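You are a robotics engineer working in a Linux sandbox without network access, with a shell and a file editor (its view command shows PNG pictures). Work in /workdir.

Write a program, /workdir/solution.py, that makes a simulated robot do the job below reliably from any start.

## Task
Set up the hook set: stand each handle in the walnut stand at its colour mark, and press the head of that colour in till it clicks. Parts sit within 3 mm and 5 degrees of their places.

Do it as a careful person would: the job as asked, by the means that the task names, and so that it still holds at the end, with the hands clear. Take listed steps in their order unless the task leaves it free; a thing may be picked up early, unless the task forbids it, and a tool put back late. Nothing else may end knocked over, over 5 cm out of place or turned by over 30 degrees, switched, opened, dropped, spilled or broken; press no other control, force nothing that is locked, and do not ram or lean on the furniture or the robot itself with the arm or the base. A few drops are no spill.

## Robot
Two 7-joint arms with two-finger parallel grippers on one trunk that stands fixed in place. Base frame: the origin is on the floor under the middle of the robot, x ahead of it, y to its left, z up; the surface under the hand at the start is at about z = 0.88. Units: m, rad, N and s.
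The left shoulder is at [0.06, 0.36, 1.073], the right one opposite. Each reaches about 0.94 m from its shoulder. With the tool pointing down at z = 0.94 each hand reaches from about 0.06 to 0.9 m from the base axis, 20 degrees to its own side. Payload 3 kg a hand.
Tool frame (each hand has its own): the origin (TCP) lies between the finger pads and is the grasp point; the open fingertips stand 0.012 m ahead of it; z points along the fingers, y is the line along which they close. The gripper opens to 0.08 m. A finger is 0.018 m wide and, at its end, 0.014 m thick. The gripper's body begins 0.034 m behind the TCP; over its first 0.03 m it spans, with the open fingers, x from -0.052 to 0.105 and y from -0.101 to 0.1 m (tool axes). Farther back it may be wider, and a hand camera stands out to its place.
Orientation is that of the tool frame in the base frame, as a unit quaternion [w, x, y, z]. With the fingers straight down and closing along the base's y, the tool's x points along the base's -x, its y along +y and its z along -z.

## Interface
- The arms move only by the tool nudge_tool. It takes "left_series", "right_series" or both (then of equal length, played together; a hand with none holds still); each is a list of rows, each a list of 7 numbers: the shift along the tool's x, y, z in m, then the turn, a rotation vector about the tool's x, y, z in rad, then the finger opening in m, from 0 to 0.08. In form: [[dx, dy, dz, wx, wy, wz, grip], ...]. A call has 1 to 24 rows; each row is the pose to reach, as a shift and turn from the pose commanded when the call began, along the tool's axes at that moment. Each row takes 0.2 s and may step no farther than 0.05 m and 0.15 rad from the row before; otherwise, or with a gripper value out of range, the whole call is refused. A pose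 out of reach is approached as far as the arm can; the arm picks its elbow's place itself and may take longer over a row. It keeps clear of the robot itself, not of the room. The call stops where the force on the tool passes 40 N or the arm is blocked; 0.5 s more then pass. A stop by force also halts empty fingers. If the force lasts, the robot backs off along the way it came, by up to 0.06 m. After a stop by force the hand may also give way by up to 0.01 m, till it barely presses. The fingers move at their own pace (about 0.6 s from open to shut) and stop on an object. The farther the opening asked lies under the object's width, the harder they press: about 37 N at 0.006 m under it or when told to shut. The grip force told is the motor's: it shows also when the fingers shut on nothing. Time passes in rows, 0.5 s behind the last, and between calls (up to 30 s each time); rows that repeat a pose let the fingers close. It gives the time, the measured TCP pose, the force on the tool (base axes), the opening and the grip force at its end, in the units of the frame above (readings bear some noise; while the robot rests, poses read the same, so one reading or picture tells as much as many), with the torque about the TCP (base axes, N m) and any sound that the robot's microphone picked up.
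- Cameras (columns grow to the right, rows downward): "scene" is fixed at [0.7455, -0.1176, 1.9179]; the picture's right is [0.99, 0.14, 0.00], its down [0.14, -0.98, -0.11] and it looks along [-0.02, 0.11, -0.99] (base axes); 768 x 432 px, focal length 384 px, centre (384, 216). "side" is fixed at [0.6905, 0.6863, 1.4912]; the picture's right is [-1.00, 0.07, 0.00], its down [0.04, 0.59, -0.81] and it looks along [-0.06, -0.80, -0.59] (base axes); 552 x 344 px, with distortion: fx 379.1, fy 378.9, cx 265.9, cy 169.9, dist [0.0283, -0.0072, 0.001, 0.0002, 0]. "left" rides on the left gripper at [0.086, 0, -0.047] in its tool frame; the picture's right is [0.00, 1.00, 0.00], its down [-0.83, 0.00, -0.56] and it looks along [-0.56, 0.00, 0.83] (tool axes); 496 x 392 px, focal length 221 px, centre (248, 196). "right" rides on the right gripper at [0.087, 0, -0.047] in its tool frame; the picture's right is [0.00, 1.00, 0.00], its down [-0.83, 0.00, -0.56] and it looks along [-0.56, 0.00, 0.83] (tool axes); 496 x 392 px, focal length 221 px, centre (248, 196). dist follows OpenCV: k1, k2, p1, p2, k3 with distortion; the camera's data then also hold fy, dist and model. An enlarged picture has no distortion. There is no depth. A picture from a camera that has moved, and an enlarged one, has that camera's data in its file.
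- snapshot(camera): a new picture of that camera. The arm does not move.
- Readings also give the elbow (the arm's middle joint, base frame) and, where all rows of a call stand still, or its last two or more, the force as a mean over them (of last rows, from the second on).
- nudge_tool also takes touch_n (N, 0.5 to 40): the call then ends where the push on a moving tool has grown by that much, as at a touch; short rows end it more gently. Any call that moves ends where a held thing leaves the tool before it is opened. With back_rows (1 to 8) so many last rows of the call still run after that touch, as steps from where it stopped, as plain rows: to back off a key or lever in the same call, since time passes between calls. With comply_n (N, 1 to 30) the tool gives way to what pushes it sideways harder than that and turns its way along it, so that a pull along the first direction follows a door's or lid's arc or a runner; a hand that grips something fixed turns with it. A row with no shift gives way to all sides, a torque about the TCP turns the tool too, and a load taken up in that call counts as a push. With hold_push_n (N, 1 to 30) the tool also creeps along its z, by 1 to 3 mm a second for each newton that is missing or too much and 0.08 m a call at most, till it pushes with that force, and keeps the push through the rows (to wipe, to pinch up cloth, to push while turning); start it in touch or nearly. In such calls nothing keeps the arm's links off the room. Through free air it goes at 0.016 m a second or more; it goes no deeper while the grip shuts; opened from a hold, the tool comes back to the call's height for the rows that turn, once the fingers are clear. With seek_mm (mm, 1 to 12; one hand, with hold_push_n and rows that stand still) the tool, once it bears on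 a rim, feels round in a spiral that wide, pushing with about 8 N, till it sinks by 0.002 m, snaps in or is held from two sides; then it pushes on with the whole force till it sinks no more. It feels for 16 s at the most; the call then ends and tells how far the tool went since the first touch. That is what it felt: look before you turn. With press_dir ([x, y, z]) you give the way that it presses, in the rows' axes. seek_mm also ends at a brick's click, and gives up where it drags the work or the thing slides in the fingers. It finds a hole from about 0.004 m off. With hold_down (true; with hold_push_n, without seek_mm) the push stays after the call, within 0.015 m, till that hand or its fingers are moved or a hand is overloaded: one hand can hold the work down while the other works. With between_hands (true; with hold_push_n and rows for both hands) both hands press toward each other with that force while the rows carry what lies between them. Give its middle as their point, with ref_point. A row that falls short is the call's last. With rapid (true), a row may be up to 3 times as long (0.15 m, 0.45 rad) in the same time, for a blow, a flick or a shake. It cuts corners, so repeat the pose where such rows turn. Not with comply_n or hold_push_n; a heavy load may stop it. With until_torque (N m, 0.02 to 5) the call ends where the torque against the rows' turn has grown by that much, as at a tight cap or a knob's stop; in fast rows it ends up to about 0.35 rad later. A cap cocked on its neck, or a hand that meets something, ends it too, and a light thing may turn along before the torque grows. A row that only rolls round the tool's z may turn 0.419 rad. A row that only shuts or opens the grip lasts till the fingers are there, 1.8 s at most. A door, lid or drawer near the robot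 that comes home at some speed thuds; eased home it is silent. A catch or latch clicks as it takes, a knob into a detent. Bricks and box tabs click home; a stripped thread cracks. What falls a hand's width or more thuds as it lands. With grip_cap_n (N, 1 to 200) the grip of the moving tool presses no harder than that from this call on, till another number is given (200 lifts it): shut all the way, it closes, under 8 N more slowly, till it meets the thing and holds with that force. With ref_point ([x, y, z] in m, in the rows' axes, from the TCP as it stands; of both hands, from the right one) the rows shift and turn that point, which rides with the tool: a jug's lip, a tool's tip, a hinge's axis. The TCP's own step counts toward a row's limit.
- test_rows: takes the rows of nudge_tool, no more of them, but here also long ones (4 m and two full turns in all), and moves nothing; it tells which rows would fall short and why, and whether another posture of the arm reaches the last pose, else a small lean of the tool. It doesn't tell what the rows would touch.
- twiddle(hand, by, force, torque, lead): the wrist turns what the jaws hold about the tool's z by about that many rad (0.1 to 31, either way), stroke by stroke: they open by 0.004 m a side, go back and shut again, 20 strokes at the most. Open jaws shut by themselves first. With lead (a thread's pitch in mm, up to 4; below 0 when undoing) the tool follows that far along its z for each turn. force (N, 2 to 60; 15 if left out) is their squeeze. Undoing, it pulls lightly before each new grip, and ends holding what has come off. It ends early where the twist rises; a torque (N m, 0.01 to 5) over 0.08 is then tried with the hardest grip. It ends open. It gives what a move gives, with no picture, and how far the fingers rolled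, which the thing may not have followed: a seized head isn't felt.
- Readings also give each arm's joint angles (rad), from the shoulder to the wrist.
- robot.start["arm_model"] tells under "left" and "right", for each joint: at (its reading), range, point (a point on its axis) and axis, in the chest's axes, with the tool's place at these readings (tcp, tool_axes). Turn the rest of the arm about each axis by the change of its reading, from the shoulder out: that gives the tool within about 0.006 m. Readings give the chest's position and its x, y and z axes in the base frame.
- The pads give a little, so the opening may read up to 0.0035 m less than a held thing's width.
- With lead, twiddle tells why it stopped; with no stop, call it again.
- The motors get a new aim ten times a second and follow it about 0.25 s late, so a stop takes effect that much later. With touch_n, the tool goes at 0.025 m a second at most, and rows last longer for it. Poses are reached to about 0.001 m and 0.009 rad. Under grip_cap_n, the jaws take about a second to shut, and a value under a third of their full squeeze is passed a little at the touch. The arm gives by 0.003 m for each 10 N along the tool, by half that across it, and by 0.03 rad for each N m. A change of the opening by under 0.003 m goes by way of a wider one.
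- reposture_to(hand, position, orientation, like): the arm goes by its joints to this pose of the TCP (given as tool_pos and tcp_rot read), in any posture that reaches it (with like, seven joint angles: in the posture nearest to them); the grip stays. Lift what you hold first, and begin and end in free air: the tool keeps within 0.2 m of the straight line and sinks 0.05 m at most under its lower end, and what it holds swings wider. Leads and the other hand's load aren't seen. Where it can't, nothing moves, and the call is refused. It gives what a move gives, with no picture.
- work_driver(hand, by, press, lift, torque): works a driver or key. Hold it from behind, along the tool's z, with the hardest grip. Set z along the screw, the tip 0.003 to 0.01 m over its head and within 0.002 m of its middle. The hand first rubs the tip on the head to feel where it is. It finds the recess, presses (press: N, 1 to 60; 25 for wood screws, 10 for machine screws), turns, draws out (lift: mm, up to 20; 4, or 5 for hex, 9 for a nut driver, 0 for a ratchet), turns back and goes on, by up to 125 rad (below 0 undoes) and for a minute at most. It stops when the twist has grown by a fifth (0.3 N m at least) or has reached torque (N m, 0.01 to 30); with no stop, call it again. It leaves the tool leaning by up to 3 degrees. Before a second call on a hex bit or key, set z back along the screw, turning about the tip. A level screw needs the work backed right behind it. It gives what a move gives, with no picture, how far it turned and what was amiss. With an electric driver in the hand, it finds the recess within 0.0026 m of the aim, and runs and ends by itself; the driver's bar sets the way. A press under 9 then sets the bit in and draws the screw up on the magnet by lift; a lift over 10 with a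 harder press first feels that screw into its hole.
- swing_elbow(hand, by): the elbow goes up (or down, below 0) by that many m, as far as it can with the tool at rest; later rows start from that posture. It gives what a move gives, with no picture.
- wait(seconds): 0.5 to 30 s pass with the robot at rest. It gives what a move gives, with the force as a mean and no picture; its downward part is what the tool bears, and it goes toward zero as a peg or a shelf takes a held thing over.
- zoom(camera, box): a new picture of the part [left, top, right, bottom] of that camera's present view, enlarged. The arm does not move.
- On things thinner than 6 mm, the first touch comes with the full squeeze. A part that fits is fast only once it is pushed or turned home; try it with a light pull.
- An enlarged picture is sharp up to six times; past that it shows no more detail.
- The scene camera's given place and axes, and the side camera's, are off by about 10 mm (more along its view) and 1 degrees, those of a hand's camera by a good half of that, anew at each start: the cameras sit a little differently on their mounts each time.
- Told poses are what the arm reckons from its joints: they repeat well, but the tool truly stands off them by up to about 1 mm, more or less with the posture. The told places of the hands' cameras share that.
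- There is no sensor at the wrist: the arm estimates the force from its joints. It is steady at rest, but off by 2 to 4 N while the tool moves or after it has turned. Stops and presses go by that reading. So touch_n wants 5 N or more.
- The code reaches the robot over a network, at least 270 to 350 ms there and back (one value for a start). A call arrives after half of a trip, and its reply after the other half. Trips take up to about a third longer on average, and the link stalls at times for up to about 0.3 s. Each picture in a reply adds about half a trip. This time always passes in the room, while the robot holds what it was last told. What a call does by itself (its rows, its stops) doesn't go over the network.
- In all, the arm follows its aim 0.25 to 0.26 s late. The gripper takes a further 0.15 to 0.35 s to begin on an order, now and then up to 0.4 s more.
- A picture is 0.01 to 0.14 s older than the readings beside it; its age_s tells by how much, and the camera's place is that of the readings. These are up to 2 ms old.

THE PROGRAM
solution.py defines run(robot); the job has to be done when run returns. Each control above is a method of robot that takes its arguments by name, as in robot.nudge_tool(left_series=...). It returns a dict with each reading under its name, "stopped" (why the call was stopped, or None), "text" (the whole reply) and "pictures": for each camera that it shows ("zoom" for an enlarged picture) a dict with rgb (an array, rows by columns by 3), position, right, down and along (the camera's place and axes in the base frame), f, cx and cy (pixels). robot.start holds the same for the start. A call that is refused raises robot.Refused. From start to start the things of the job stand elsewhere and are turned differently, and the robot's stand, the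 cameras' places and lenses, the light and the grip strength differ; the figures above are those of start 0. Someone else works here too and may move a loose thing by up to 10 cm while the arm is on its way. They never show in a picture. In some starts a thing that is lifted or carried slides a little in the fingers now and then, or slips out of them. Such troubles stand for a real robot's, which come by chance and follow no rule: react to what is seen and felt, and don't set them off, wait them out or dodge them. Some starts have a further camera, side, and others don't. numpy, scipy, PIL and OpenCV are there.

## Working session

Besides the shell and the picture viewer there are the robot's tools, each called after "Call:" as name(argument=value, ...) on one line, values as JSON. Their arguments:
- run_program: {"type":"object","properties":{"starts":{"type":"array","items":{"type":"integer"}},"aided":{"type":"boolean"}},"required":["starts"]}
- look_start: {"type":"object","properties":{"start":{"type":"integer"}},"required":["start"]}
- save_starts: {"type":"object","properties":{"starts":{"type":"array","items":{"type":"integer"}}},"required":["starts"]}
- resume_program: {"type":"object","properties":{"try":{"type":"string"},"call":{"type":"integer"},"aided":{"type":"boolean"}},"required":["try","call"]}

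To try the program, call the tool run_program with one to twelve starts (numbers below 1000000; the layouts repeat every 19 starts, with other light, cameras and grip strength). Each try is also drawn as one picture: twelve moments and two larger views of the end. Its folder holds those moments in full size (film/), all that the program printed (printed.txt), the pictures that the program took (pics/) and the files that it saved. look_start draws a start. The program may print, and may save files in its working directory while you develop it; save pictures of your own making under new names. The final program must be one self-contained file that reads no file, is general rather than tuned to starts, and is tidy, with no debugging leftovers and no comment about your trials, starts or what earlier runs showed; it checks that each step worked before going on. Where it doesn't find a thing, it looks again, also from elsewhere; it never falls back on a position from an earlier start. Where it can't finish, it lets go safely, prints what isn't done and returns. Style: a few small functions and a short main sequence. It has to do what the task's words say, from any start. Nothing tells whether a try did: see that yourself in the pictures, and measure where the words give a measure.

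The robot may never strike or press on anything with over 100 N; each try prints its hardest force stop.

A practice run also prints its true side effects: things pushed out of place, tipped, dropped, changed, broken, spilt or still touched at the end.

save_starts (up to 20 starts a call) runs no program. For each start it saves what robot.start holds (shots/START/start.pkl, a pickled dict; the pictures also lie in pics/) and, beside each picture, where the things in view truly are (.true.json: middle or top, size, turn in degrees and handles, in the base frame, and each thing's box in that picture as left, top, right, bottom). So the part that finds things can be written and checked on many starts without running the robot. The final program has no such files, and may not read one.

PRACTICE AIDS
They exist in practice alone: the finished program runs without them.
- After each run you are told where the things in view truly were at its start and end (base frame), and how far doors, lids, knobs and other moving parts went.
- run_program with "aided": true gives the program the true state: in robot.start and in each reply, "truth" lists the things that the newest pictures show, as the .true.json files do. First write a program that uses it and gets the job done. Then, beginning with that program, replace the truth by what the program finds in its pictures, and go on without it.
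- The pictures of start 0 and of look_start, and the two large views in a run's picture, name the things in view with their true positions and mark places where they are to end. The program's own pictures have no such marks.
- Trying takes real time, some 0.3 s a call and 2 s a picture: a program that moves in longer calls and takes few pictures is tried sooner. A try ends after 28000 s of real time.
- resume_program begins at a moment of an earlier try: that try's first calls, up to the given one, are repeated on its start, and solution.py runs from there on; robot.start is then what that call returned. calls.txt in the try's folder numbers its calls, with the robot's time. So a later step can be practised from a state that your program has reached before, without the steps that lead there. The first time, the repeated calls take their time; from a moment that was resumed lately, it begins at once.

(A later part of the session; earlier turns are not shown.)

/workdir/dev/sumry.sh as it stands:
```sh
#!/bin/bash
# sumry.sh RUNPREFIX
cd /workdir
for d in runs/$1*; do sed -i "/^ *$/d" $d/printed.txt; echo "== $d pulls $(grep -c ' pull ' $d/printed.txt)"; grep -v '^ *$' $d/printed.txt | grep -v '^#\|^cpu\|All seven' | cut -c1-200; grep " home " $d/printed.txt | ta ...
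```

Call:
run_program(starts=[30,31,32,33,34,35,36,37,38,39,40,41], aided=true)

```text
start 30: the program ran to its end; ended at 711 s after 332 calls; force stops 0; side effects: none; picture: runs/020_start30/film.png
truly, at the start (base frame, m): walnut hook stand middle [0.778, 0.052, 0.902], turned -164.0 degrees; hook handle middle [0.843, 0.302, 0.932], turned -114.0 degrees; hook handle middle [0.789, 0.299, 0.932], turned -114.0 degrees; hook handle middle [0.804, 0.214, 0.932], turned -114.0 degrees; hook handle middle [0.75, 0.211, 0.932], turned -114.0 degrees; hook handle middle [0.808, 0.343, 0.932], turned -114.0 degrees; hook handle middle [0.823, 0.258, 0.932], turned -114.0 degrees; hook handle middle [0.77, 0.255, 0.932], turned -114.0 degrees; hook head middle [0.776, -0.188, 0.933], turned -126.0 degrees; hook head middle [0.829, -0.197, 0.933], turned -126.0 degrees; hook head middle [0.832, -0.11, 0.933], turned -126.0 degrees; hook head middle [0.857, -0.158, 0.933], turned -126.0 degrees; hook head middle [0.801, -0.236, 0.933], turned -126.0 degrees; hook head middle [0.748, -0.227, 0.933], turned -126.0 degrees; hook head middle [0.804, -0.149, 0.933], turned -126.0 degrees; head block middle [0.809, -0.183, 0.892], turned -126.0 degrees
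truly, at the end (base frame, m): walnut hook stand middle [0.769, 0.027, 0.902], turned -180.0 degrees; hook handle middle [0.901, 0.013, 0.938], turned -135.0 degrees; hook handle middle [0.857, 0.014, 0.938], turned -136.0 degrees; hook handle middle [0.813, 0.014, 0.938], turned -129.0 degrees; hook handle middle [0.768, 0.014, 0.938], turned -135.0 degrees; hook handle middle [0.724, 0.013, 0.938], turned -155.0 degrees; hook handle middle [0.681, 0.013, 0.938], turned -153.0 degrees; hook handle middle [0.636, 0.012, 0.938], turned -166.0 degrees; hook head middle [0.901, 0.013, 1.013], turned -104.0 degrees; hook head middle [0.857, 0.014, 1.013], turned -100.0 degrees; hook head middle [0.813, 0.014, 1.014], turned -128.0 degrees; hook head middle [0.768, 0.014, 1.014], turned -112.0 degrees; hook head middle [0.725, 0.013, 1.014], turned -106.0 degrees; hook head middle [0.681, 0.013, 1.013], turned -104.0 degrees; hook head middle [0.637, 0.013, 1.014], turned -107.0 degrees; handle block middle [0.801, 0.268, 0.895], turned -114.0 degrees

start 31: the program ran to its end; ended at 768 s after 363 calls; force stops 0; side effects: none; picture: runs/020_start31/film.png
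truly, at the start (base frame, m): walnut hook stand middle [0.778, 0.03, 0.902], turned 9.0 degrees; hook handle middle [0.754, 0.404, 0.932], turned -90.0 degrees; hook handle middle [0.706, 0.38, 0.932], turned -90.0 degrees; hook handle middle [0.753, 0.308, 0.932], turned -90.0 degrees; hook handle middle [0.705, 0.284, 0.932], turned -90.0 degrees; hook handle middle [0.706, 0.428, 0.932], turned -90.0 degrees; hook handle middle [0.753, 0.356, 0.932], turned -90.0 degrees; hook handle middle [0.705, 0.332, 0.932], turned -90.0 degrees; hook head middle [0.657, -0.208, 0.933], turned -94.0 degrees; hook head middle [0.707, -0.188, 0.933], turned -94.0 degrees; hook head middle [0.664, -0.113, 0.933], turned -94.0 degrees; hook head middle [0.71, -0.14, 0.933], turned -94.0 degrees; hook head middle [0.703, -0.236, 0.933], turned -94.0 degrees; hook head middle [0.653, -0.256, 0.933], turned -94.0 degrees; hook head middle [0.661, -0.16, 0.933], turned -94.0 degrees; head block middle [0.683, -0.186, 0.892], turned -94.0 degrees
truly, at the end (base frame, m): walnut hook stand middle [0.778, 0.005, 0.902], turned 0.0 degrees; hook handle middle [0.646, 0.02, 0.938], turned -139.0 degrees; hook handle middle [0.691, 0.02, 0.938], turned -165.0 degrees; hook handle middle [0.734, 0.019, 0.938], turned -111.0 degrees; hook handle middle [0.778, 0.019, 0.938], turned -102.0 degrees; hook handle middle [0.823, 0.019, 0.938], turned -109.0 degrees; hook handle middle [0.866, 0.019, 0.938], turned -122.0 degrees; hook handle middle [0.91, 0.019, 0.938], turned -120.0 degrees; hook head middle [0.646, 0.02, 1.013], turned -76.0 degrees; hook head middle [0.691, 0.02, 1.014], turned -78.0 degrees; hook head middle [0.734, 0.019, 1.013], turned -86.0 degrees; hook head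 middle [0.778, 0.019, 1.013], turned -85.0 degrees; hook head middle [0.823, 0.019, 1.014], turned -61.0 degrees; hook head middle [0.866, 0.019, 1.014], turned -64.0 degrees; hook head middle [0.91, 0.019, 1.013], turned -71.0 degrees; handle block middle [0.729, 0.356, 0.895], turned -90.0 degrees

start 32: the program ran to its end; ended at 764 s after 368 calls; force stops 0; side effects: none; picture: runs/020_start32/film.png
truly, at the start (base frame, m): walnut hook stand middle [0.803, 0.081, 0.902], turned 48.0 degrees; hook handle middle [0.839, 0.397, 0.932], turned -116.0 degrees; hook handle middle [0.785, 0.397, 0.932], turned -116.0 degrees; hook handle middle [0.797, 0.311, 0.932], turned -116.0 degrees; hook handle middle [0.743, 0.31, 0.932], turned -116.0 degrees; hook handle middle [0.806, 0.44, 0.932], turned -116.0 degrees; hook handle middle [0.818, 0.354, 0.932], turned -116.0 degrees; hook handle middle [0.764, 0.353, 0.932], turned -116.0 degrees; hook head middle [0.722, -0.223, 0.933], turned -55.0 degrees; hook head middle [0.747, -0.176, 0.933], turned -55.0 degrees; hook head middle [0.667, -0.145, 0.933], turned -55.0 degrees; hook head middle [0.72, -0.137, 0.933], turned -55.0 degrees; hook head middle [0.775, -0.215, 0.933], turned -55.0 degrees; hook head middle [0.75, -0.262, 0.933], turned -55.0 degrees; hook head middle [0.694, -0.184, 0.933], turned -55.0 degrees; head block middle [0.728, -0.19, 0.892], turned -55.0 degrees
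truly, at the end (base frame, m): walnut hook stand middle [0.783, 0.094, 0.902], turned 49.0 degrees; hook handle middle [0.686, 0.002, 0.938], turned -146.0 degrees; hook handle middle [0.716, 0.036, 0.938], turned -146.0 degrees; hook handle middle [0.744, 0.07, 0.938], turned -119.0 degrees; hook handle middle [0.773, 0.103, 0.938], turned -130.0 degrees; hook handle middle [0.801, 0.136, 0.938], turned -141.0 degrees; hook handle middle [0.83, 0.169, 0.938], turned -147.0 degrees; hook handle middle [0.859, 0.203, 0.938], turned -117.0 degrees; hook head middle [0.687, 0.002, 1.013], turned -38.0 degrees; hook head middle [0.716, 0.036, 1.013], turned -39.0 degrees; hook head middle [0.744, 0.07, 1.013], turned -42.0 degrees; hook head middle [0.773, 0.103, 1.013], turned -43.0 degrees; hook head middle [0.801, 0.136, 1.014], turned -48.0 degrees; hook head middle [0.83, 0.169, 1.014], turned -40.0 degrees; hook head middle [0.859, 0.203, 1.014], turned -41.0 degrees; handle block middle [0.796, 0.365, 0.895], turned -116.0 degrees

start 33: the program ran to its end; ended at 634 s after 309 calls; force stops 0; side effects: none; picture: runs/020_start33/film.png
truly, at the start (base frame, m): walnut hook stand middle [0.76, -0.024, 0.902], turned -40.0 degrees; hook handle middle [0.807, 0.281, 0.932], turned -100.0 degrees; hook handle middle [0.755, 0.266, 0.932], turned -100.0 degrees; hook handle middle [0.79, 0.187, 0.932], turned -100.0 degrees; hook handle middle [0.738, 0.171, 0.932], turned -100.0 degrees; hook handle middle [0.764, 0.313, 0.932], turned -100.0 degrees; hook handle middle [0.798, 0.234, 0.932], turned -100.0 degrees; hook handle middle [0.747, 0.219, 0.932], turned -100.0 degrees; hook head middle [0.772, -0.343, 0.933], turned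 -107.0 degrees; hook head middle [0.825, -0.334, 0.933], turned -107.0 degrees; hook head middle [0.8, -0.251, 0.933], turned -107.0 degrees; hook head middle [0.839, -0.288, 0.933], turned -107.0 degrees; hook head middle [0.811, -0.38, 0.933], turned -107.0 degrees; hook head middle [0.758, -0.389, 0.933], turned -107.0 degrees; hook head middle [0.786, -0.297, 0.933], turned -107.0 degrees; handle block middle [0.775, 0.238, 0.895], turned -100.0 degrees
truly, at the end (base frame, m): walnut hook stand middle [0.765, -0.022, 0.902], turned -41.0 degrees; hook handle middle [0.674, 0.074, 0.938], turned -120.0 degrees; hook handle middle [0.707, 0.046, 0.938], turned -129.0 degrees; hook handle middle [0.741, 0.017, 0.938], turned -114.0 degrees; hook handle middle [0.774, -0.012, 0.938], turned -110.0 degrees; hook handle middle [0.807, -0.04, 0.938], turned -124.0 degrees; hook handle middle [0.841, -0.069, 0.938], turned -115.0 degrees; hook handle middle [0.874, -0.097, 0.938], turned -137.0 degrees; hook head middle [0.674, 0.074, 1.013], turned -73.0 degrees; hook head middle [0.708, 0.046, 1.013], turned -77.0 degrees; hook head middle [0.741, 0.017, 1.014], turned -85.0 degrees; hook head middle [0.774, -0.012, 1.013], turned -84.0 degrees; hook head middle [0.807, -0.04, 1.014], turned -82.0 degrees; hook head middle [0.841, -0.069, 1.013], turned -84.0 degrees; hook head middle [0.874, -0.097, 1.013], turned -92.0 degrees; head block middle [0.802, -0.328, 0.892], turned -107.0 degrees

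start 34: the program ran to its end; ended at 709 s after 354 calls; force stops 0; side effects: none; picture: runs/020_start34/film.png
truly, at the start (base frame, m): walnut hook stand middle [0.788, -0.055, 0.902], turned -171.0 degrees; hook handle middle [0.827, 0.203, 0.932], turned -112.0 degrees; hook handle middle [0.774, 0.199, 0.932], turned -112.0 degrees; hook handle middle [0.791, 0.114, 0.932], turned -112.0 degrees; hook handle middle [0.738, 0.11, 0.932], turned -112.0 degrees; hook handle middle [0.791, 0.243, 0.932], turned -112.0 degrees; hook handle middle [0.809, 0.159, 0.932], turned -112.0 degrees; hook handle middle [0.756, 0.154, 0.932], turned -112.0 degrees; hook head middle [0.693, -0.306, 0.933], turned -85.0 degrees; hook head middle [0.739, -0.278, 0.933], turned -85.0 degrees; hook head middle [0.685, -0.211, 0.933], turned -85.0 degrees; hook head middle [0.735, -0.23, 0.933], turned -85.0 degrees; hook head middle [0.743, -0.326, 0.933], turned -85.0 degrees; hook head middle [0.698, -0.354, 0.933], turned -85.0 degrees; hook head middle [0.689, -0.259, 0.933], turned -85.0 degrees; handle block middle [0.787, 0.168, 0.895], turned -112.0 degrees
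truly, at the end (base frame, m): walnut hook stand middle [0.782, -0.051, 0.902], turned -160.0 degrees; hook handle middle [0.911, -0.021, 0.938], turned -140.0 degrees; hook handle middle [0.87, -0.035, 0.938], turned -110.0 degrees; hook handle middle [0.828, -0.05, 0.938], turned -110.0 degrees; hook handle middle [0.787, -0.065, 0.938], turned -115.0 degrees; hook handle middle [0.745, -0.08, 0.938], turned -118.0 degrees; hook handle middle [0.703, -0.094, 0.938], turned -145.0 degrees; hook handle middle [0.662, -0.109, 0.938], turned -112.0 degrees; hook head middle [0.911, -0.021, 1.014], turned -74.0 degrees; hook head middle [0.87, -0.035, 1.014], turned -77.0 degrees; hook head middle [0.828, -0.05, 1.013], turned -78.0 degrees; hook head middle [0.787, -0.065, 1.013], turned -74.0 degrees; hook head middle [0.745, -0.079, 1.014], turned -65.0 degrees; hook head middle [0.704, -0.094, 1.014], turned -62.0 degrees; hook head middle [0.662, -0.109, 1.013], turned -72.0 degrees; head block middle [0.715, -0.28, 0.892], turned -85.0 degrees

start 35: the program ran to its end; ended at 737 s after 343 calls; force stops 0; side effects: none; picture: runs/020_start35/film.png
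truly, at the start (base frame, m): walnut hook stand middle [0.872, 0.03, 0.902], turned -85.0 degrees; hook handle middle [0.766, 0.348, 0.932], turned -105.0 degrees; hook handle middle [0.713, 0.337, 0.932], turned -105.0 degrees; hook handle middle [0.741, 0.255, 0.932], turned -105.0 degrees; hook handle middle [0.689, 0.244, 0.932], turned -105.0 degrees; hook handle middle [0.725, 0.383, 0.932], turned -105.0 degrees; hook handle middle [0.754, 0.301, 0.932], turned -105.0 degrees; hook handle middle [0.701, 0.29, 0.932], turned -105.0 degrees; hook head middle [0.73, -0.271, 0.933], turned -113.0 degrees; hook head middle [0.783, -0.268, 0.933], turned -113.0 degrees; hook head middle [0.768, -0.183, 0.933], turned -113.0 degrees; hook head middle [0.802, -0.224, 0.933], turned -113.0 degrees; hook head middle [0.764, -0.312, 0.933], turned -113.0 degrees; hook head middle [0.711, -0.315, 0.933], turned -113.0 degrees; hook head middle [0.749, -0.227, 0.933], turned -113.0 degrees; handle block middle [0.73, 0.307, 0.895], turned -105.0 degrees
truly, at the end (base frame, m): walnut hook stand middle [0.852, 0.025, 0.902], turned -85.0 degrees; hook handle middle [0.854, 0.157, 0.938], turned -104.0 degrees; hook handle middle [0.858, 0.114, 0.938], turned -122.0 degrees; hook handle middle [0.862, 0.07, 0.938], turned -151.0 degrees; hook handle middle [0.866, 0.026, 0.938], turned -151.0 degrees; hook handle middle [0.871, -0.018, 0.938], turned -160.0 degrees; hook handle middle [0.875, -0.062, 0.938], turned -161.0 degrees; hook handle middle [0.878, -0.106, 0.938], turned -160.0 degrees; hook head middle [0.854, 0.157, 1.014], turned -95.0 degrees; hook head middle [0.858, 0.114, 1.013], turned -117.0 degrees; hook head middle [0.862, 0.07, 1.014], turned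 -126.0 degrees; hook head middle [0.866, 0.026, 1.013], turned -125.0 degrees; hook head middle [0.871, -0.018, 1.013], turned -120.0 degrees; hook head middle [0.875, -0.062, 1.013], turned -124.0 degrees; hook head middle [0.878, -0.106, 1.014], turned -135.0 degrees; handle block middle [0.73, 0.307, 0.895], turned -105.0 degrees

start 36: the program ran to its end; ended at 662 s after 312 calls; force stops 0; side effects: none; picture: runs/020_start36/film.png
truly, at the start (base frame, m): walnut hook stand middle [0.798, 0.042, 0.902], turned -148.0 degrees; hook handle middle [0.832, 0.336, 0.932], turned -85.0 degrees; hook handle middle [0.786, 0.307, 0.932], turned -85.0 degrees; hook handle middle [0.841, 0.24, 0.932], turned -85.0 degrees; hook handle middle [0.795, 0.212, 0.932], turned -85.0 degrees; hook handle middle [0.782, 0.355, 0.932], turned -85.0 degrees; hook handle middle [0.836, 0.288, 0.932], turned -85.0 degrees; hook handle middle [0.791, 0.26, 0.932], turned -85.0 degrees; hook head middle [0.744, -0.273, 0.933], turned -58.0 degrees; hook head middle [0.773, -0.227, 0.933], turned -58.0 degrees; hook head middle [0.694, -0.191, 0.933], turned -58.0 degrees; hook head middle [0.748, -0.187, 0.933], turned -58.0 degrees; hook head middle [0.798, -0.268, 0.933], turned -58.0 degrees; hook head middle [0.77, -0.314, 0.933], turned -58.0 degrees; hook head middle [0.719, -0.232, 0.933], turned -58.0 degrees; head block middle [0.752, -0.24, 0.892], turned -58.0 degrees
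truly, at the end (base frame, m): walnut hook stand middle [0.767, 0.036, 0.902], turned -143.0 degrees; hook handle middle [0.881, 0.104, 0.938], turned -98.0 degrees; hook handle middle [0.846, 0.078, 0.938], turned -98.0 degrees; hook handle middle [0.811, 0.051, 0.938], turned -91.0 degrees; hook handle middle [0.776, 0.025, 0.938], turned -93.0 degrees; hook handle middle [0.741, -0.001, 0.938], turned -106.0 degrees; hook handle middle [0.706, -0.028, 0.938], turned -98.0 degrees; hook handle middle [0.671, -0.055, 0.938], turned -125.0 degrees; hook head middle [0.881, 0.104, 1.013], turned -44.0 degrees; hook head middle [0.846, 0.078, 1.013], turned -51.0 degrees; hook head middle [0.811, 0.051, 1.013], turned -87.0 degrees; hook head middle [0.776, 0.025, 1.013], turned -45.0 degrees; hook head middle [0.741, -0.001, 1.013], turned -38.0 degrees; hook head middle [0.706, -0.028, 1.013], turned -63.0 degrees; hook head middle [0.671, -0.055, 1.013], turned -47.0 degrees; handle block middle [0.813, 0.286, 0.895], turned -85.0 degrees

start 37: the program ran to its end; ended at 638 s after 296 calls; force stops 0; side effects: none; picture: runs/020_start37/film.png
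truly, at the start (base frame, m): walnut hook stand middle [0.797, 0.029, 0.902], turned 118.0 degrees; hook handle middle [0.793, 0.378, 0.932], turned -109.0 degrees; hook handle middle [0.74, 0.371, 0.932], turned -109.0 degrees; hook handle middle [0.761, 0.287, 0.932], turned -109.0 degrees; hook handle middle [0.708, 0.281, 0.932], turned -109.0 degrees; hook handle middle [0.756, 0.416, 0.932], turned -109.0 degrees; hook handle middle [0.777, 0.332, 0.932], turned -109.0 degrees; hook handle middle [0.724, 0.326, 0.932], turned -109.0 degrees; hook head middle [0.689, -0.282, 0.933], turned -115.0 degrees; hook head middle [0.742, -0.281, 0.933], turned -115.0 degrees; hook head middle [0.729, -0.195, 0.933], turned -115.0 degrees; hook head middle [0.763, -0.237, 0.933], turned -115.0 degrees; hook head middle [0.722, -0.324, 0.933], turned -115.0 degrees; hook head middle [0.668, -0.326, 0.933], turned -115.0 degrees; hook head middle [0.709, -0.239, 0.933], turned -115.0 degrees; head block middle [0.721, -0.271, 0.892], turned -115.0 degrees
truly, at the end (base frame, m): walnut hook stand middle [0.795, 0.033, 0.902], turned 119.0 degrees; hook handle middle [0.848, -0.09, 0.938], turned -136.0 degrees; hook handle middle [0.827, -0.051, 0.938], turned -137.0 degrees; hook handle middle [0.804, -0.012, 0.938], turned -132.0 degrees; hook handle middle [0.783, 0.026, 0.938], turned -128.0 degrees; hook handle middle [0.761, 0.065, 0.938], turned -135.0 degrees; hook handle middle [0.74, 0.103, 0.938], turned -129.0 degrees; hook handle middle [0.718, 0.141, 0.938], turned -126.0 degrees; hook head middle [0.848, -0.09, 1.013], turned -104.0 degrees; hook head middle [0.827, -0.051, 1.013], turned -100.0 degrees; hook head middle [0.804, -0.012, 1.013],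 turned -105.0 degrees; hook head middle [0.783, 0.026, 1.014], turned -98.0 degrees; hook head middle [0.761, 0.065, 1.013], turned -87.0 degrees; hook head middle [0.74, 0.103, 1.013], turned -57.0 degrees; hook head middle [0.718, 0.141, 1.014], turned -89.0 degrees; handle block middle [0.755, 0.341, 0.895], turned -109.0 degrees

start 38: the program ran to its end; ended at 665 s after 304 calls; force stops 0; side effects: none; picture: runs/020_start38/film.png
truly, at the start (base frame, m): walnut hook stand middle [0.792, -0.062, 0.902], turned -62.0 degrees; hook handle middle [0.707, 0.315, 0.932], turned -57.0 degrees; hook handle middle [0.68, 0.268, 0.932], turned -57.0 degrees; hook handle middle [0.76, 0.234, 0.932], turned -57.0 degrees; hook handle middle [0.733, 0.188, 0.932], turned -57.0 degrees; hook handle middle [0.654, 0.308, 0.932], turned -57.0 degrees; hook handle middle [0.734, 0.274, 0.932], turned -57.0 degrees; hook handle middle [0.707, 0.228, 0.932], turned -57.0 degrees; hook head middle [0.786, -0.371, 0.933], turned -89.0 degrees; hook head middle [0.834, -0.346, 0.933], turned -89.0 degrees; hook head middle [0.785, -0.275, 0.933], turned -89.0 degrees; hook head middle [0.833, -0.298, 0.933], turned -89.0 degrees; hook head middle [0.834, -0.394, 0.933], turned -89.0 degrees; hook head middle [0.787, -0.419, 0.933], turned -89.0 degrees; hook head middle [0.785, -0.323, 0.933], turned -89.0 degrees; handle block middle [0.714, 0.261, 0.895], turned -57.0 degrees
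truly, at the end (base frame, m): walnut hook stand middle [0.791, -0.062, 0.902], turned -59.0 degrees; hook handle middle [0.734, 0.058, 0.938], turned -73.0 degrees; hook handle middle [0.757, 0.02, 0.938], turned -75.0 degrees; hook handle middle [0.78, -0.017, 0.938], turned -76.0 degrees; hook handle middle [0.803, -0.055, 0.938], turned -69.0 degrees; hook handle middle [0.826, -0.092, 0.938], turned -85.0 degrees; hook handle middle [0.849, -0.13, 0.938], turned -85.0 degrees; hook handle middle [0.873, -0.167, 0.938], turned -59.0 degrees; hook head middle [0.735, 0.058, 1.013], turned -56.0 degrees; hook head middle [0.757, 0.02, 1.013], turned -62.0 degrees; hook head middle [0.78, -0.017, 1.013], turned -72.0 degrees; hook head middle [0.803, -0.055, 1.013], turned -72.0 degrees; hook head middle [0.826, -0.092, 1.014], turned -67.0 degrees; hook head middle [0.849, -0.13, 1.013], turned -67.0 degrees; hook head middle [0.873, -0.167, 1.013], turned -79.0 degrees; handle block middle [0.714, 0.261, 0.895], turned -57.0 degrees

start 39: the program ran to its end; ended at 887 s after 426 calls; force stops 0; side effects: none; picture: runs/020_start39/film.png
truly, at the start (base frame, m): walnut hook stand middle [0.86, -0.056, 0.902], turned 0.0 degrees; hook handle middle [0.806, 0.255, 0.932], turned -123.0 degrees; hook handle middle [0.753, 0.261, 0.932], turned -123.0 degrees; hook handle middle [0.753, 0.174, 0.932], turned -123.0 degrees; hook handle middle [0.7, 0.181, 0.932], turned -123.0 degrees; hook handle middle [0.779, 0.301, 0.932], turned -123.0 degrees; hook handle middle [0.78, 0.215, 0.932], turned -123.0 degrees; hook handle middle [0.727, 0.221, 0.932], turned -123.0 degrees; hook head middle [0.791, -0.318, 0.933], turned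 -90.0 degrees; hook head middle [0.839, -0.293, 0.933], turned -90.0 degrees; hook head middle [0.79, -0.222, 0.933], turned -90.0 degrees; hook head middle [0.839, -0.245, 0.933], turned -90.0 degrees; hook head middle [0.839, -0.341, 0.933], turned -90.0 degrees; hook head middle [0.792, -0.366, 0.933], turned -90.0 degrees; hook head middle [0.791, -0.27, 0.933], turned -90.0 degrees; handle block middle [0.76, 0.228, 0.895], turned -123.0 degrees
truly, at the end (base frame, m): walnut hook stand middle [0.847, -0.046, 0.902], turned 8.0 degrees; hook handle middle [0.714, -0.051, 0.938], turned -85.0 degrees; hook handle middle [0.758, -0.045, 0.938], turned -154.0 degrees; hook handle middle [0.801, -0.038, 0.938], turned -160.0 degrees; hook handle middle [0.844, -0.032, 0.938], turned -118.0 degrees; hook handle middle [0.888, -0.025, 0.938], turned -135.0 degrees; hook handle middle [0.931, -0.018, 0.938], turned -157.0 degrees; hook handle middle [0.975, -0.012, 0.938], turned -157.0 degrees; hook head middle [0.714, -0.051, 1.013], turned -68.0 degrees; hook head middle [0.758, -0.045, 1.013], turned -71.0 degrees; hook head middle [0.801, -0.038, 1.013], turned -77.0 degrees; hook head middle [0.844, -0.032, 1.013], turned -124.0 degrees; hook head middle [0.888, -0.025, 1.014], turned -112.0 degrees; hook head middle [0.931, -0.018, 1.013], turned -100.0 degrees; hook head middle [0.975, -0.012, 1.014], turned -73.0 degrees; head block middle [0.815, -0.294, 0.892], turned -90.0 degrees

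start 40: the program ran to its end; ended at 637 s after 308 calls; force stops 0; side effects: none; picture: runs/020_start40/film.png
truly, at the start (base frame, m): walnut hook stand middle [0.796, -0.024, 0.902], turned 166.0 degrees; hook handle middle [0.712, 0.361, 0.932], turned -58.0 degrees; hook handle middle [0.684, 0.315, 0.932], turned -58.0 degrees; hook handle middle [0.762, 0.279, 0.932], turned -58.0 degrees; hook handle middle [0.734, 0.234, 0.932], turned -58.0 degrees; hook handle middle [0.658, 0.356, 0.932], turned -58.0 degrees; hook handle middle [0.737, 0.32, 0.932], turned -58.0 degrees; hook handle middle [0.709, 0.274, 0.932], turned -58.0 degrees; hook head middle [0.728, -0.282, 0.933], turned -70.0 degrees; hook head middle [0.765, -0.243, 0.933], turned -70.0 degrees; hook head middle [0.695, -0.191, 0.933], turned -70.0 degrees; hook head middle [0.748, -0.197, 0.933], turned -70.0 degrees; hook head middle [0.781, -0.288, 0.933], turned -70.0 degrees; hook head middle [0.744, -0.327, 0.933], turned -70.0 degrees; hook head middle [0.711, -0.236, 0.933], turned -70.0 degrees; handle block middle [0.717, 0.307, 0.895], turned -58.0 degrees
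truly, at the end (base frame, m): walnut hook stand middle [0.795, -0.027, 0.902], turned 163.0 degrees; hook handle middle [0.917, -0.078, 0.938], turned -66.0 degrees; hook handle middle [0.875, -0.065, 0.938], turned -63.0 degrees; hook handle middle [0.833, -0.053, 0.938], turned -62.0 degrees; hook handle middle [0.791, -0.041, 0.938], turned -78.0 degrees; hook handle middle [0.749, -0.028, 0.938], turned -86.0 degrees; hook handle middle [0.706, -0.015, 0.938], turned -92.0 degrees; hook handle middle [0.664, -0.002, 0.938], turned -92.0 degrees; hook head middle [0.917, -0.079, 1.014], turned -35.0 degrees; hook head middle [0.875, -0.065, 1.013], turned -36.0 degrees; hook head middle [0.833, -0.053, 1.014], turned -63.0 degrees; hook head middle [0.791, -0.041, 1.013], turned -59.0 degrees; hook head middle [0.749, -0.028, 1.014], turned -50.0 degrees; hook head middle [0.706, -0.015, 1.014], turned -45.0 degrees; hook head middle [0.665, -0.002, 1.014], turned -48.0 degrees; handle block middle [0.717, 0.307, 0.895], turned -58.0 degrees

start 41: the program ran to its end; ended at 707 s after 327 calls; force stops 0; side effects: none; picture: runs/020_start41/film.png
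truly, at the start (base frame, m): walnut hook stand middle [0.841, 0.059, 0.902], turned -77.0 degrees; hook handle middle [0.832, 0.412, 0.932], turned -98.0 degrees; hook handle middle [0.781, 0.395, 0.932], turned -98.0 degrees; hook handle middle [0.819, 0.317, 0.932], turned -98.0 degrees; hook handle middle [0.768, 0.3, 0.932], turned -98.0 degrees; hook handle middle [0.788, 0.442, 0.932], turned -98.0 degrees; hook handle middle [0.825, 0.364, 0.932], turned -98.0 degrees; hook handle middle [0.774, 0.347, 0.932], turned -98.0 degrees; hook head middle [0.703, -0.283, 0.933], turned -77.0 degrees; hook head middle [0.744, -0.249, 0.933], turned -77.0 degrees; hook head middle [0.682, -0.189, 0.933], turned -77.0 degrees; hook head middle [0.734, -0.202, 0.933], turned -77.0 degrees; hook head middle [0.755, -0.296, 0.933], turned -77.0 degrees; hook head middle [0.713, -0.33, 0.933], turned -77.0 degrees; hook head middle [0.692, -0.236, 0.933], turned -77.0 degrees; head block middle [0.721, -0.254, 0.892], turned -77.0 degrees
truly, at the end (base frame, m): walnut hook stand middle [0.822, 0.053, 0.902], turned -76.0 degrees; hook handle middle [0.803, 0.184, 0.938], turned -105.0 degrees; hook handle middle [0.814, 0.141, 0.938], turned -118.0 degrees; hook handle middle [0.825, 0.098, 0.938], turned -121.0 degrees; hook handle middle [0.836, 0.056, 0.938], turned -116.0 degrees; hook handle middle [0.846, 0.013, 0.938], turned -121.0 degrees; hook handle middle [0.857, -0.029, 0.938], turned -119.0 degrees; hook handle middle [0.869, -0.072, 0.938], turned -134.0 degrees; hook head middle [0.803, 0.184, 1.013], turned -28.0 degrees; hook head middle [0.814, 0.141, 1.013], turned -46.0 degrees; hook head middle [0.825, 0.098, 1.013], turned -56.0 degrees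; hook head middle [0.836, 0.056, 1.014], turned -57.0 degrees; hook head middle [0.847, 0.013, 1.014], turned -50.0 degrees; hook head middle [0.858, -0.029, 1.014], turned -51.0 degrees; hook head middle [0.87, -0.072, 1.014], turned -77.0 degrees; handle block middle [0.801, 0.368, 0.895], turned -98.0 degrees
```

```bash
cd /workdir && dev/sumry.sh 020
```

```text
== runs/020_start30 pulls 4
#124 press 8 29.4229 True False
== runs/020_start31 pulls 6
== runs/020_start32 pulls 6
#364 unseen orange head [1.0, 0.0, 1.0, 1.0, 1.0, 1.0, 1.0]
== runs/020_start33 pulls 2
#138 press 8 31.727 True False
== runs/020_start34 pulls 5
Not in place: pink head
#350 unseen pink head [1.0, 1.0, 1.0, 1.0, 1.0, 1.0, 0.0]
#353 unseen pink head [0.0]
== runs/020_start35 pulls 5
== runs/020_start36 pulls 3
== runs/020_start37 pulls 2
== runs/020_start38 pulls 2
== runs/020_start39 pulls 10
== runs/020_start40 pulls 2
#304 unseen pink head [1.0, 1.0, 1.0, 1.0, 1.0, 1.0, 0.38]
== runs/020_start41 pulls 4
```

```bash
cd /workdir && ls && wc -l src/*.py && cat src/60_job.py
```

```text
build.sh
dev
pics
runs
shots
solution.py
src
src_before_rescue
src_rescue1
start0
  427 src/10_vision.py
  161 src/20_arm.py
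  127 src/30_bench.py
  181 src/40_parts.py
  154 src/50_stand.py
  126 src/55_fallen.py
   70 src/60_job.py
 1246 total


# ---------------------------------------------------------------- the job

def next_handle(bench, colours):
    """The farthest of these holes that is in reach, after drawing the stand nearer where none is."""
    arm = bench.arms["handle"]
    if bench.colours("handle", True):
        slide_stand(bench, partial(beyond_reach, bench, arm, colours), lambda faults: faults.min() == 0)
    return min(colours, key=lambda c: (beyond_reach(bench, arm, [c], bench.stand)[0],
                                       -arm.distance(on_stand(bench.stand, HOLES[c]))))


def next_head(bench, colours):
    """The next of these sockets from the stand's far end, brought in reach."""
    arm = bench.arms["head"]
    end = max(bench.colours("head", True) or COLOURS,
              key=lambda c: (abs(HOLES[c][0]), arm.distance(on_stand(bench.stand, HOLES[c]))))
    colours = sorted(colours, key=lambda c: abs(HOLES[c][0] - HOLES[end][0]))
    if not beyond_reach(bench, arm, colours, bench.home, 0.02).any():
        put_stand_back(bench)
    slide_stand(bench, partial(beyond_reach, bench, arm, colours[:1] * 3 + colours), lambda faults: faults[0] == 0)
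    return colours[0]


def install_all(bench, kind, wanted, choose):
    """Install the parts of these colours. One that has failed twice waits for the others."""
    arm, failures = bench.arms[kind], Counter()
    while colours := [c for c in bench.colours(kind, False) if c in wanted and failures[c] < 5]:
        colours = [c for c in colours if failures[c] < 2] or colours
        part = bench.parts[kind, colours[0]]
        try:
            part = bench.parts[kind, choose(bench, colours)]
            install(bench, arm, part)
        except Trouble as trouble:
            print(f"The {part}: {trouble}")
            note('trouble', bench.robot.snapshot(camera='scene') and '')  # dev
            failures[part.colour] += 1


def inspect(bench):
    """Look at the stand from both sides, and strike off the heads that do not show over their handles."""
    arm = bench.nearest_arm(on_stand(bench.stand, MARK_OFFSET))
    unseen = [bench.parts["head", colour] for colour in bench.colours("head", True)]
    bench.look_down(arm, on_stand(bench.stand, MARK_OFFSET))
    bench.see_stand(arm)
    for side in (-0.08, 0.1):
        if unseen:
            bench.look_down(arm, on_stand(bench.stand, np.array([0, side])))
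            view = arm.zoom([bench.seat(part) + 0.05 * UP for part in unseen], 0.04)
            unseen = [part for part in unseen if not shows_upright(view, part, bench.seat(part))]
            note('unseen', *unseen, DBG.pop('shares'))  # dev
    bench.seated.difference_update(unseen)


def run(robot):
    bench = Bench(robot)
    try:
        get_ready(bench)
        install_all(bench, "handle", COLOURS, next_handle)
        install_all(bench, "head", bench.colours("handle", True), next_head)
        put_stand_back(bench)
        inspect(bench)
    except (Trouble, robot.Refused) as trouble:
        print(f"Stopped: {trouble}")
    for arm in bench.arms.values():
        with suppress(Trouble):
            bench.park(arm)
    missing = [str(part) for part in bench.parts.values() if part not in bench.seated]
    print("Not in place: " + ", ".join(missing) if missing else "All seven hooks stand at their marks.")
```

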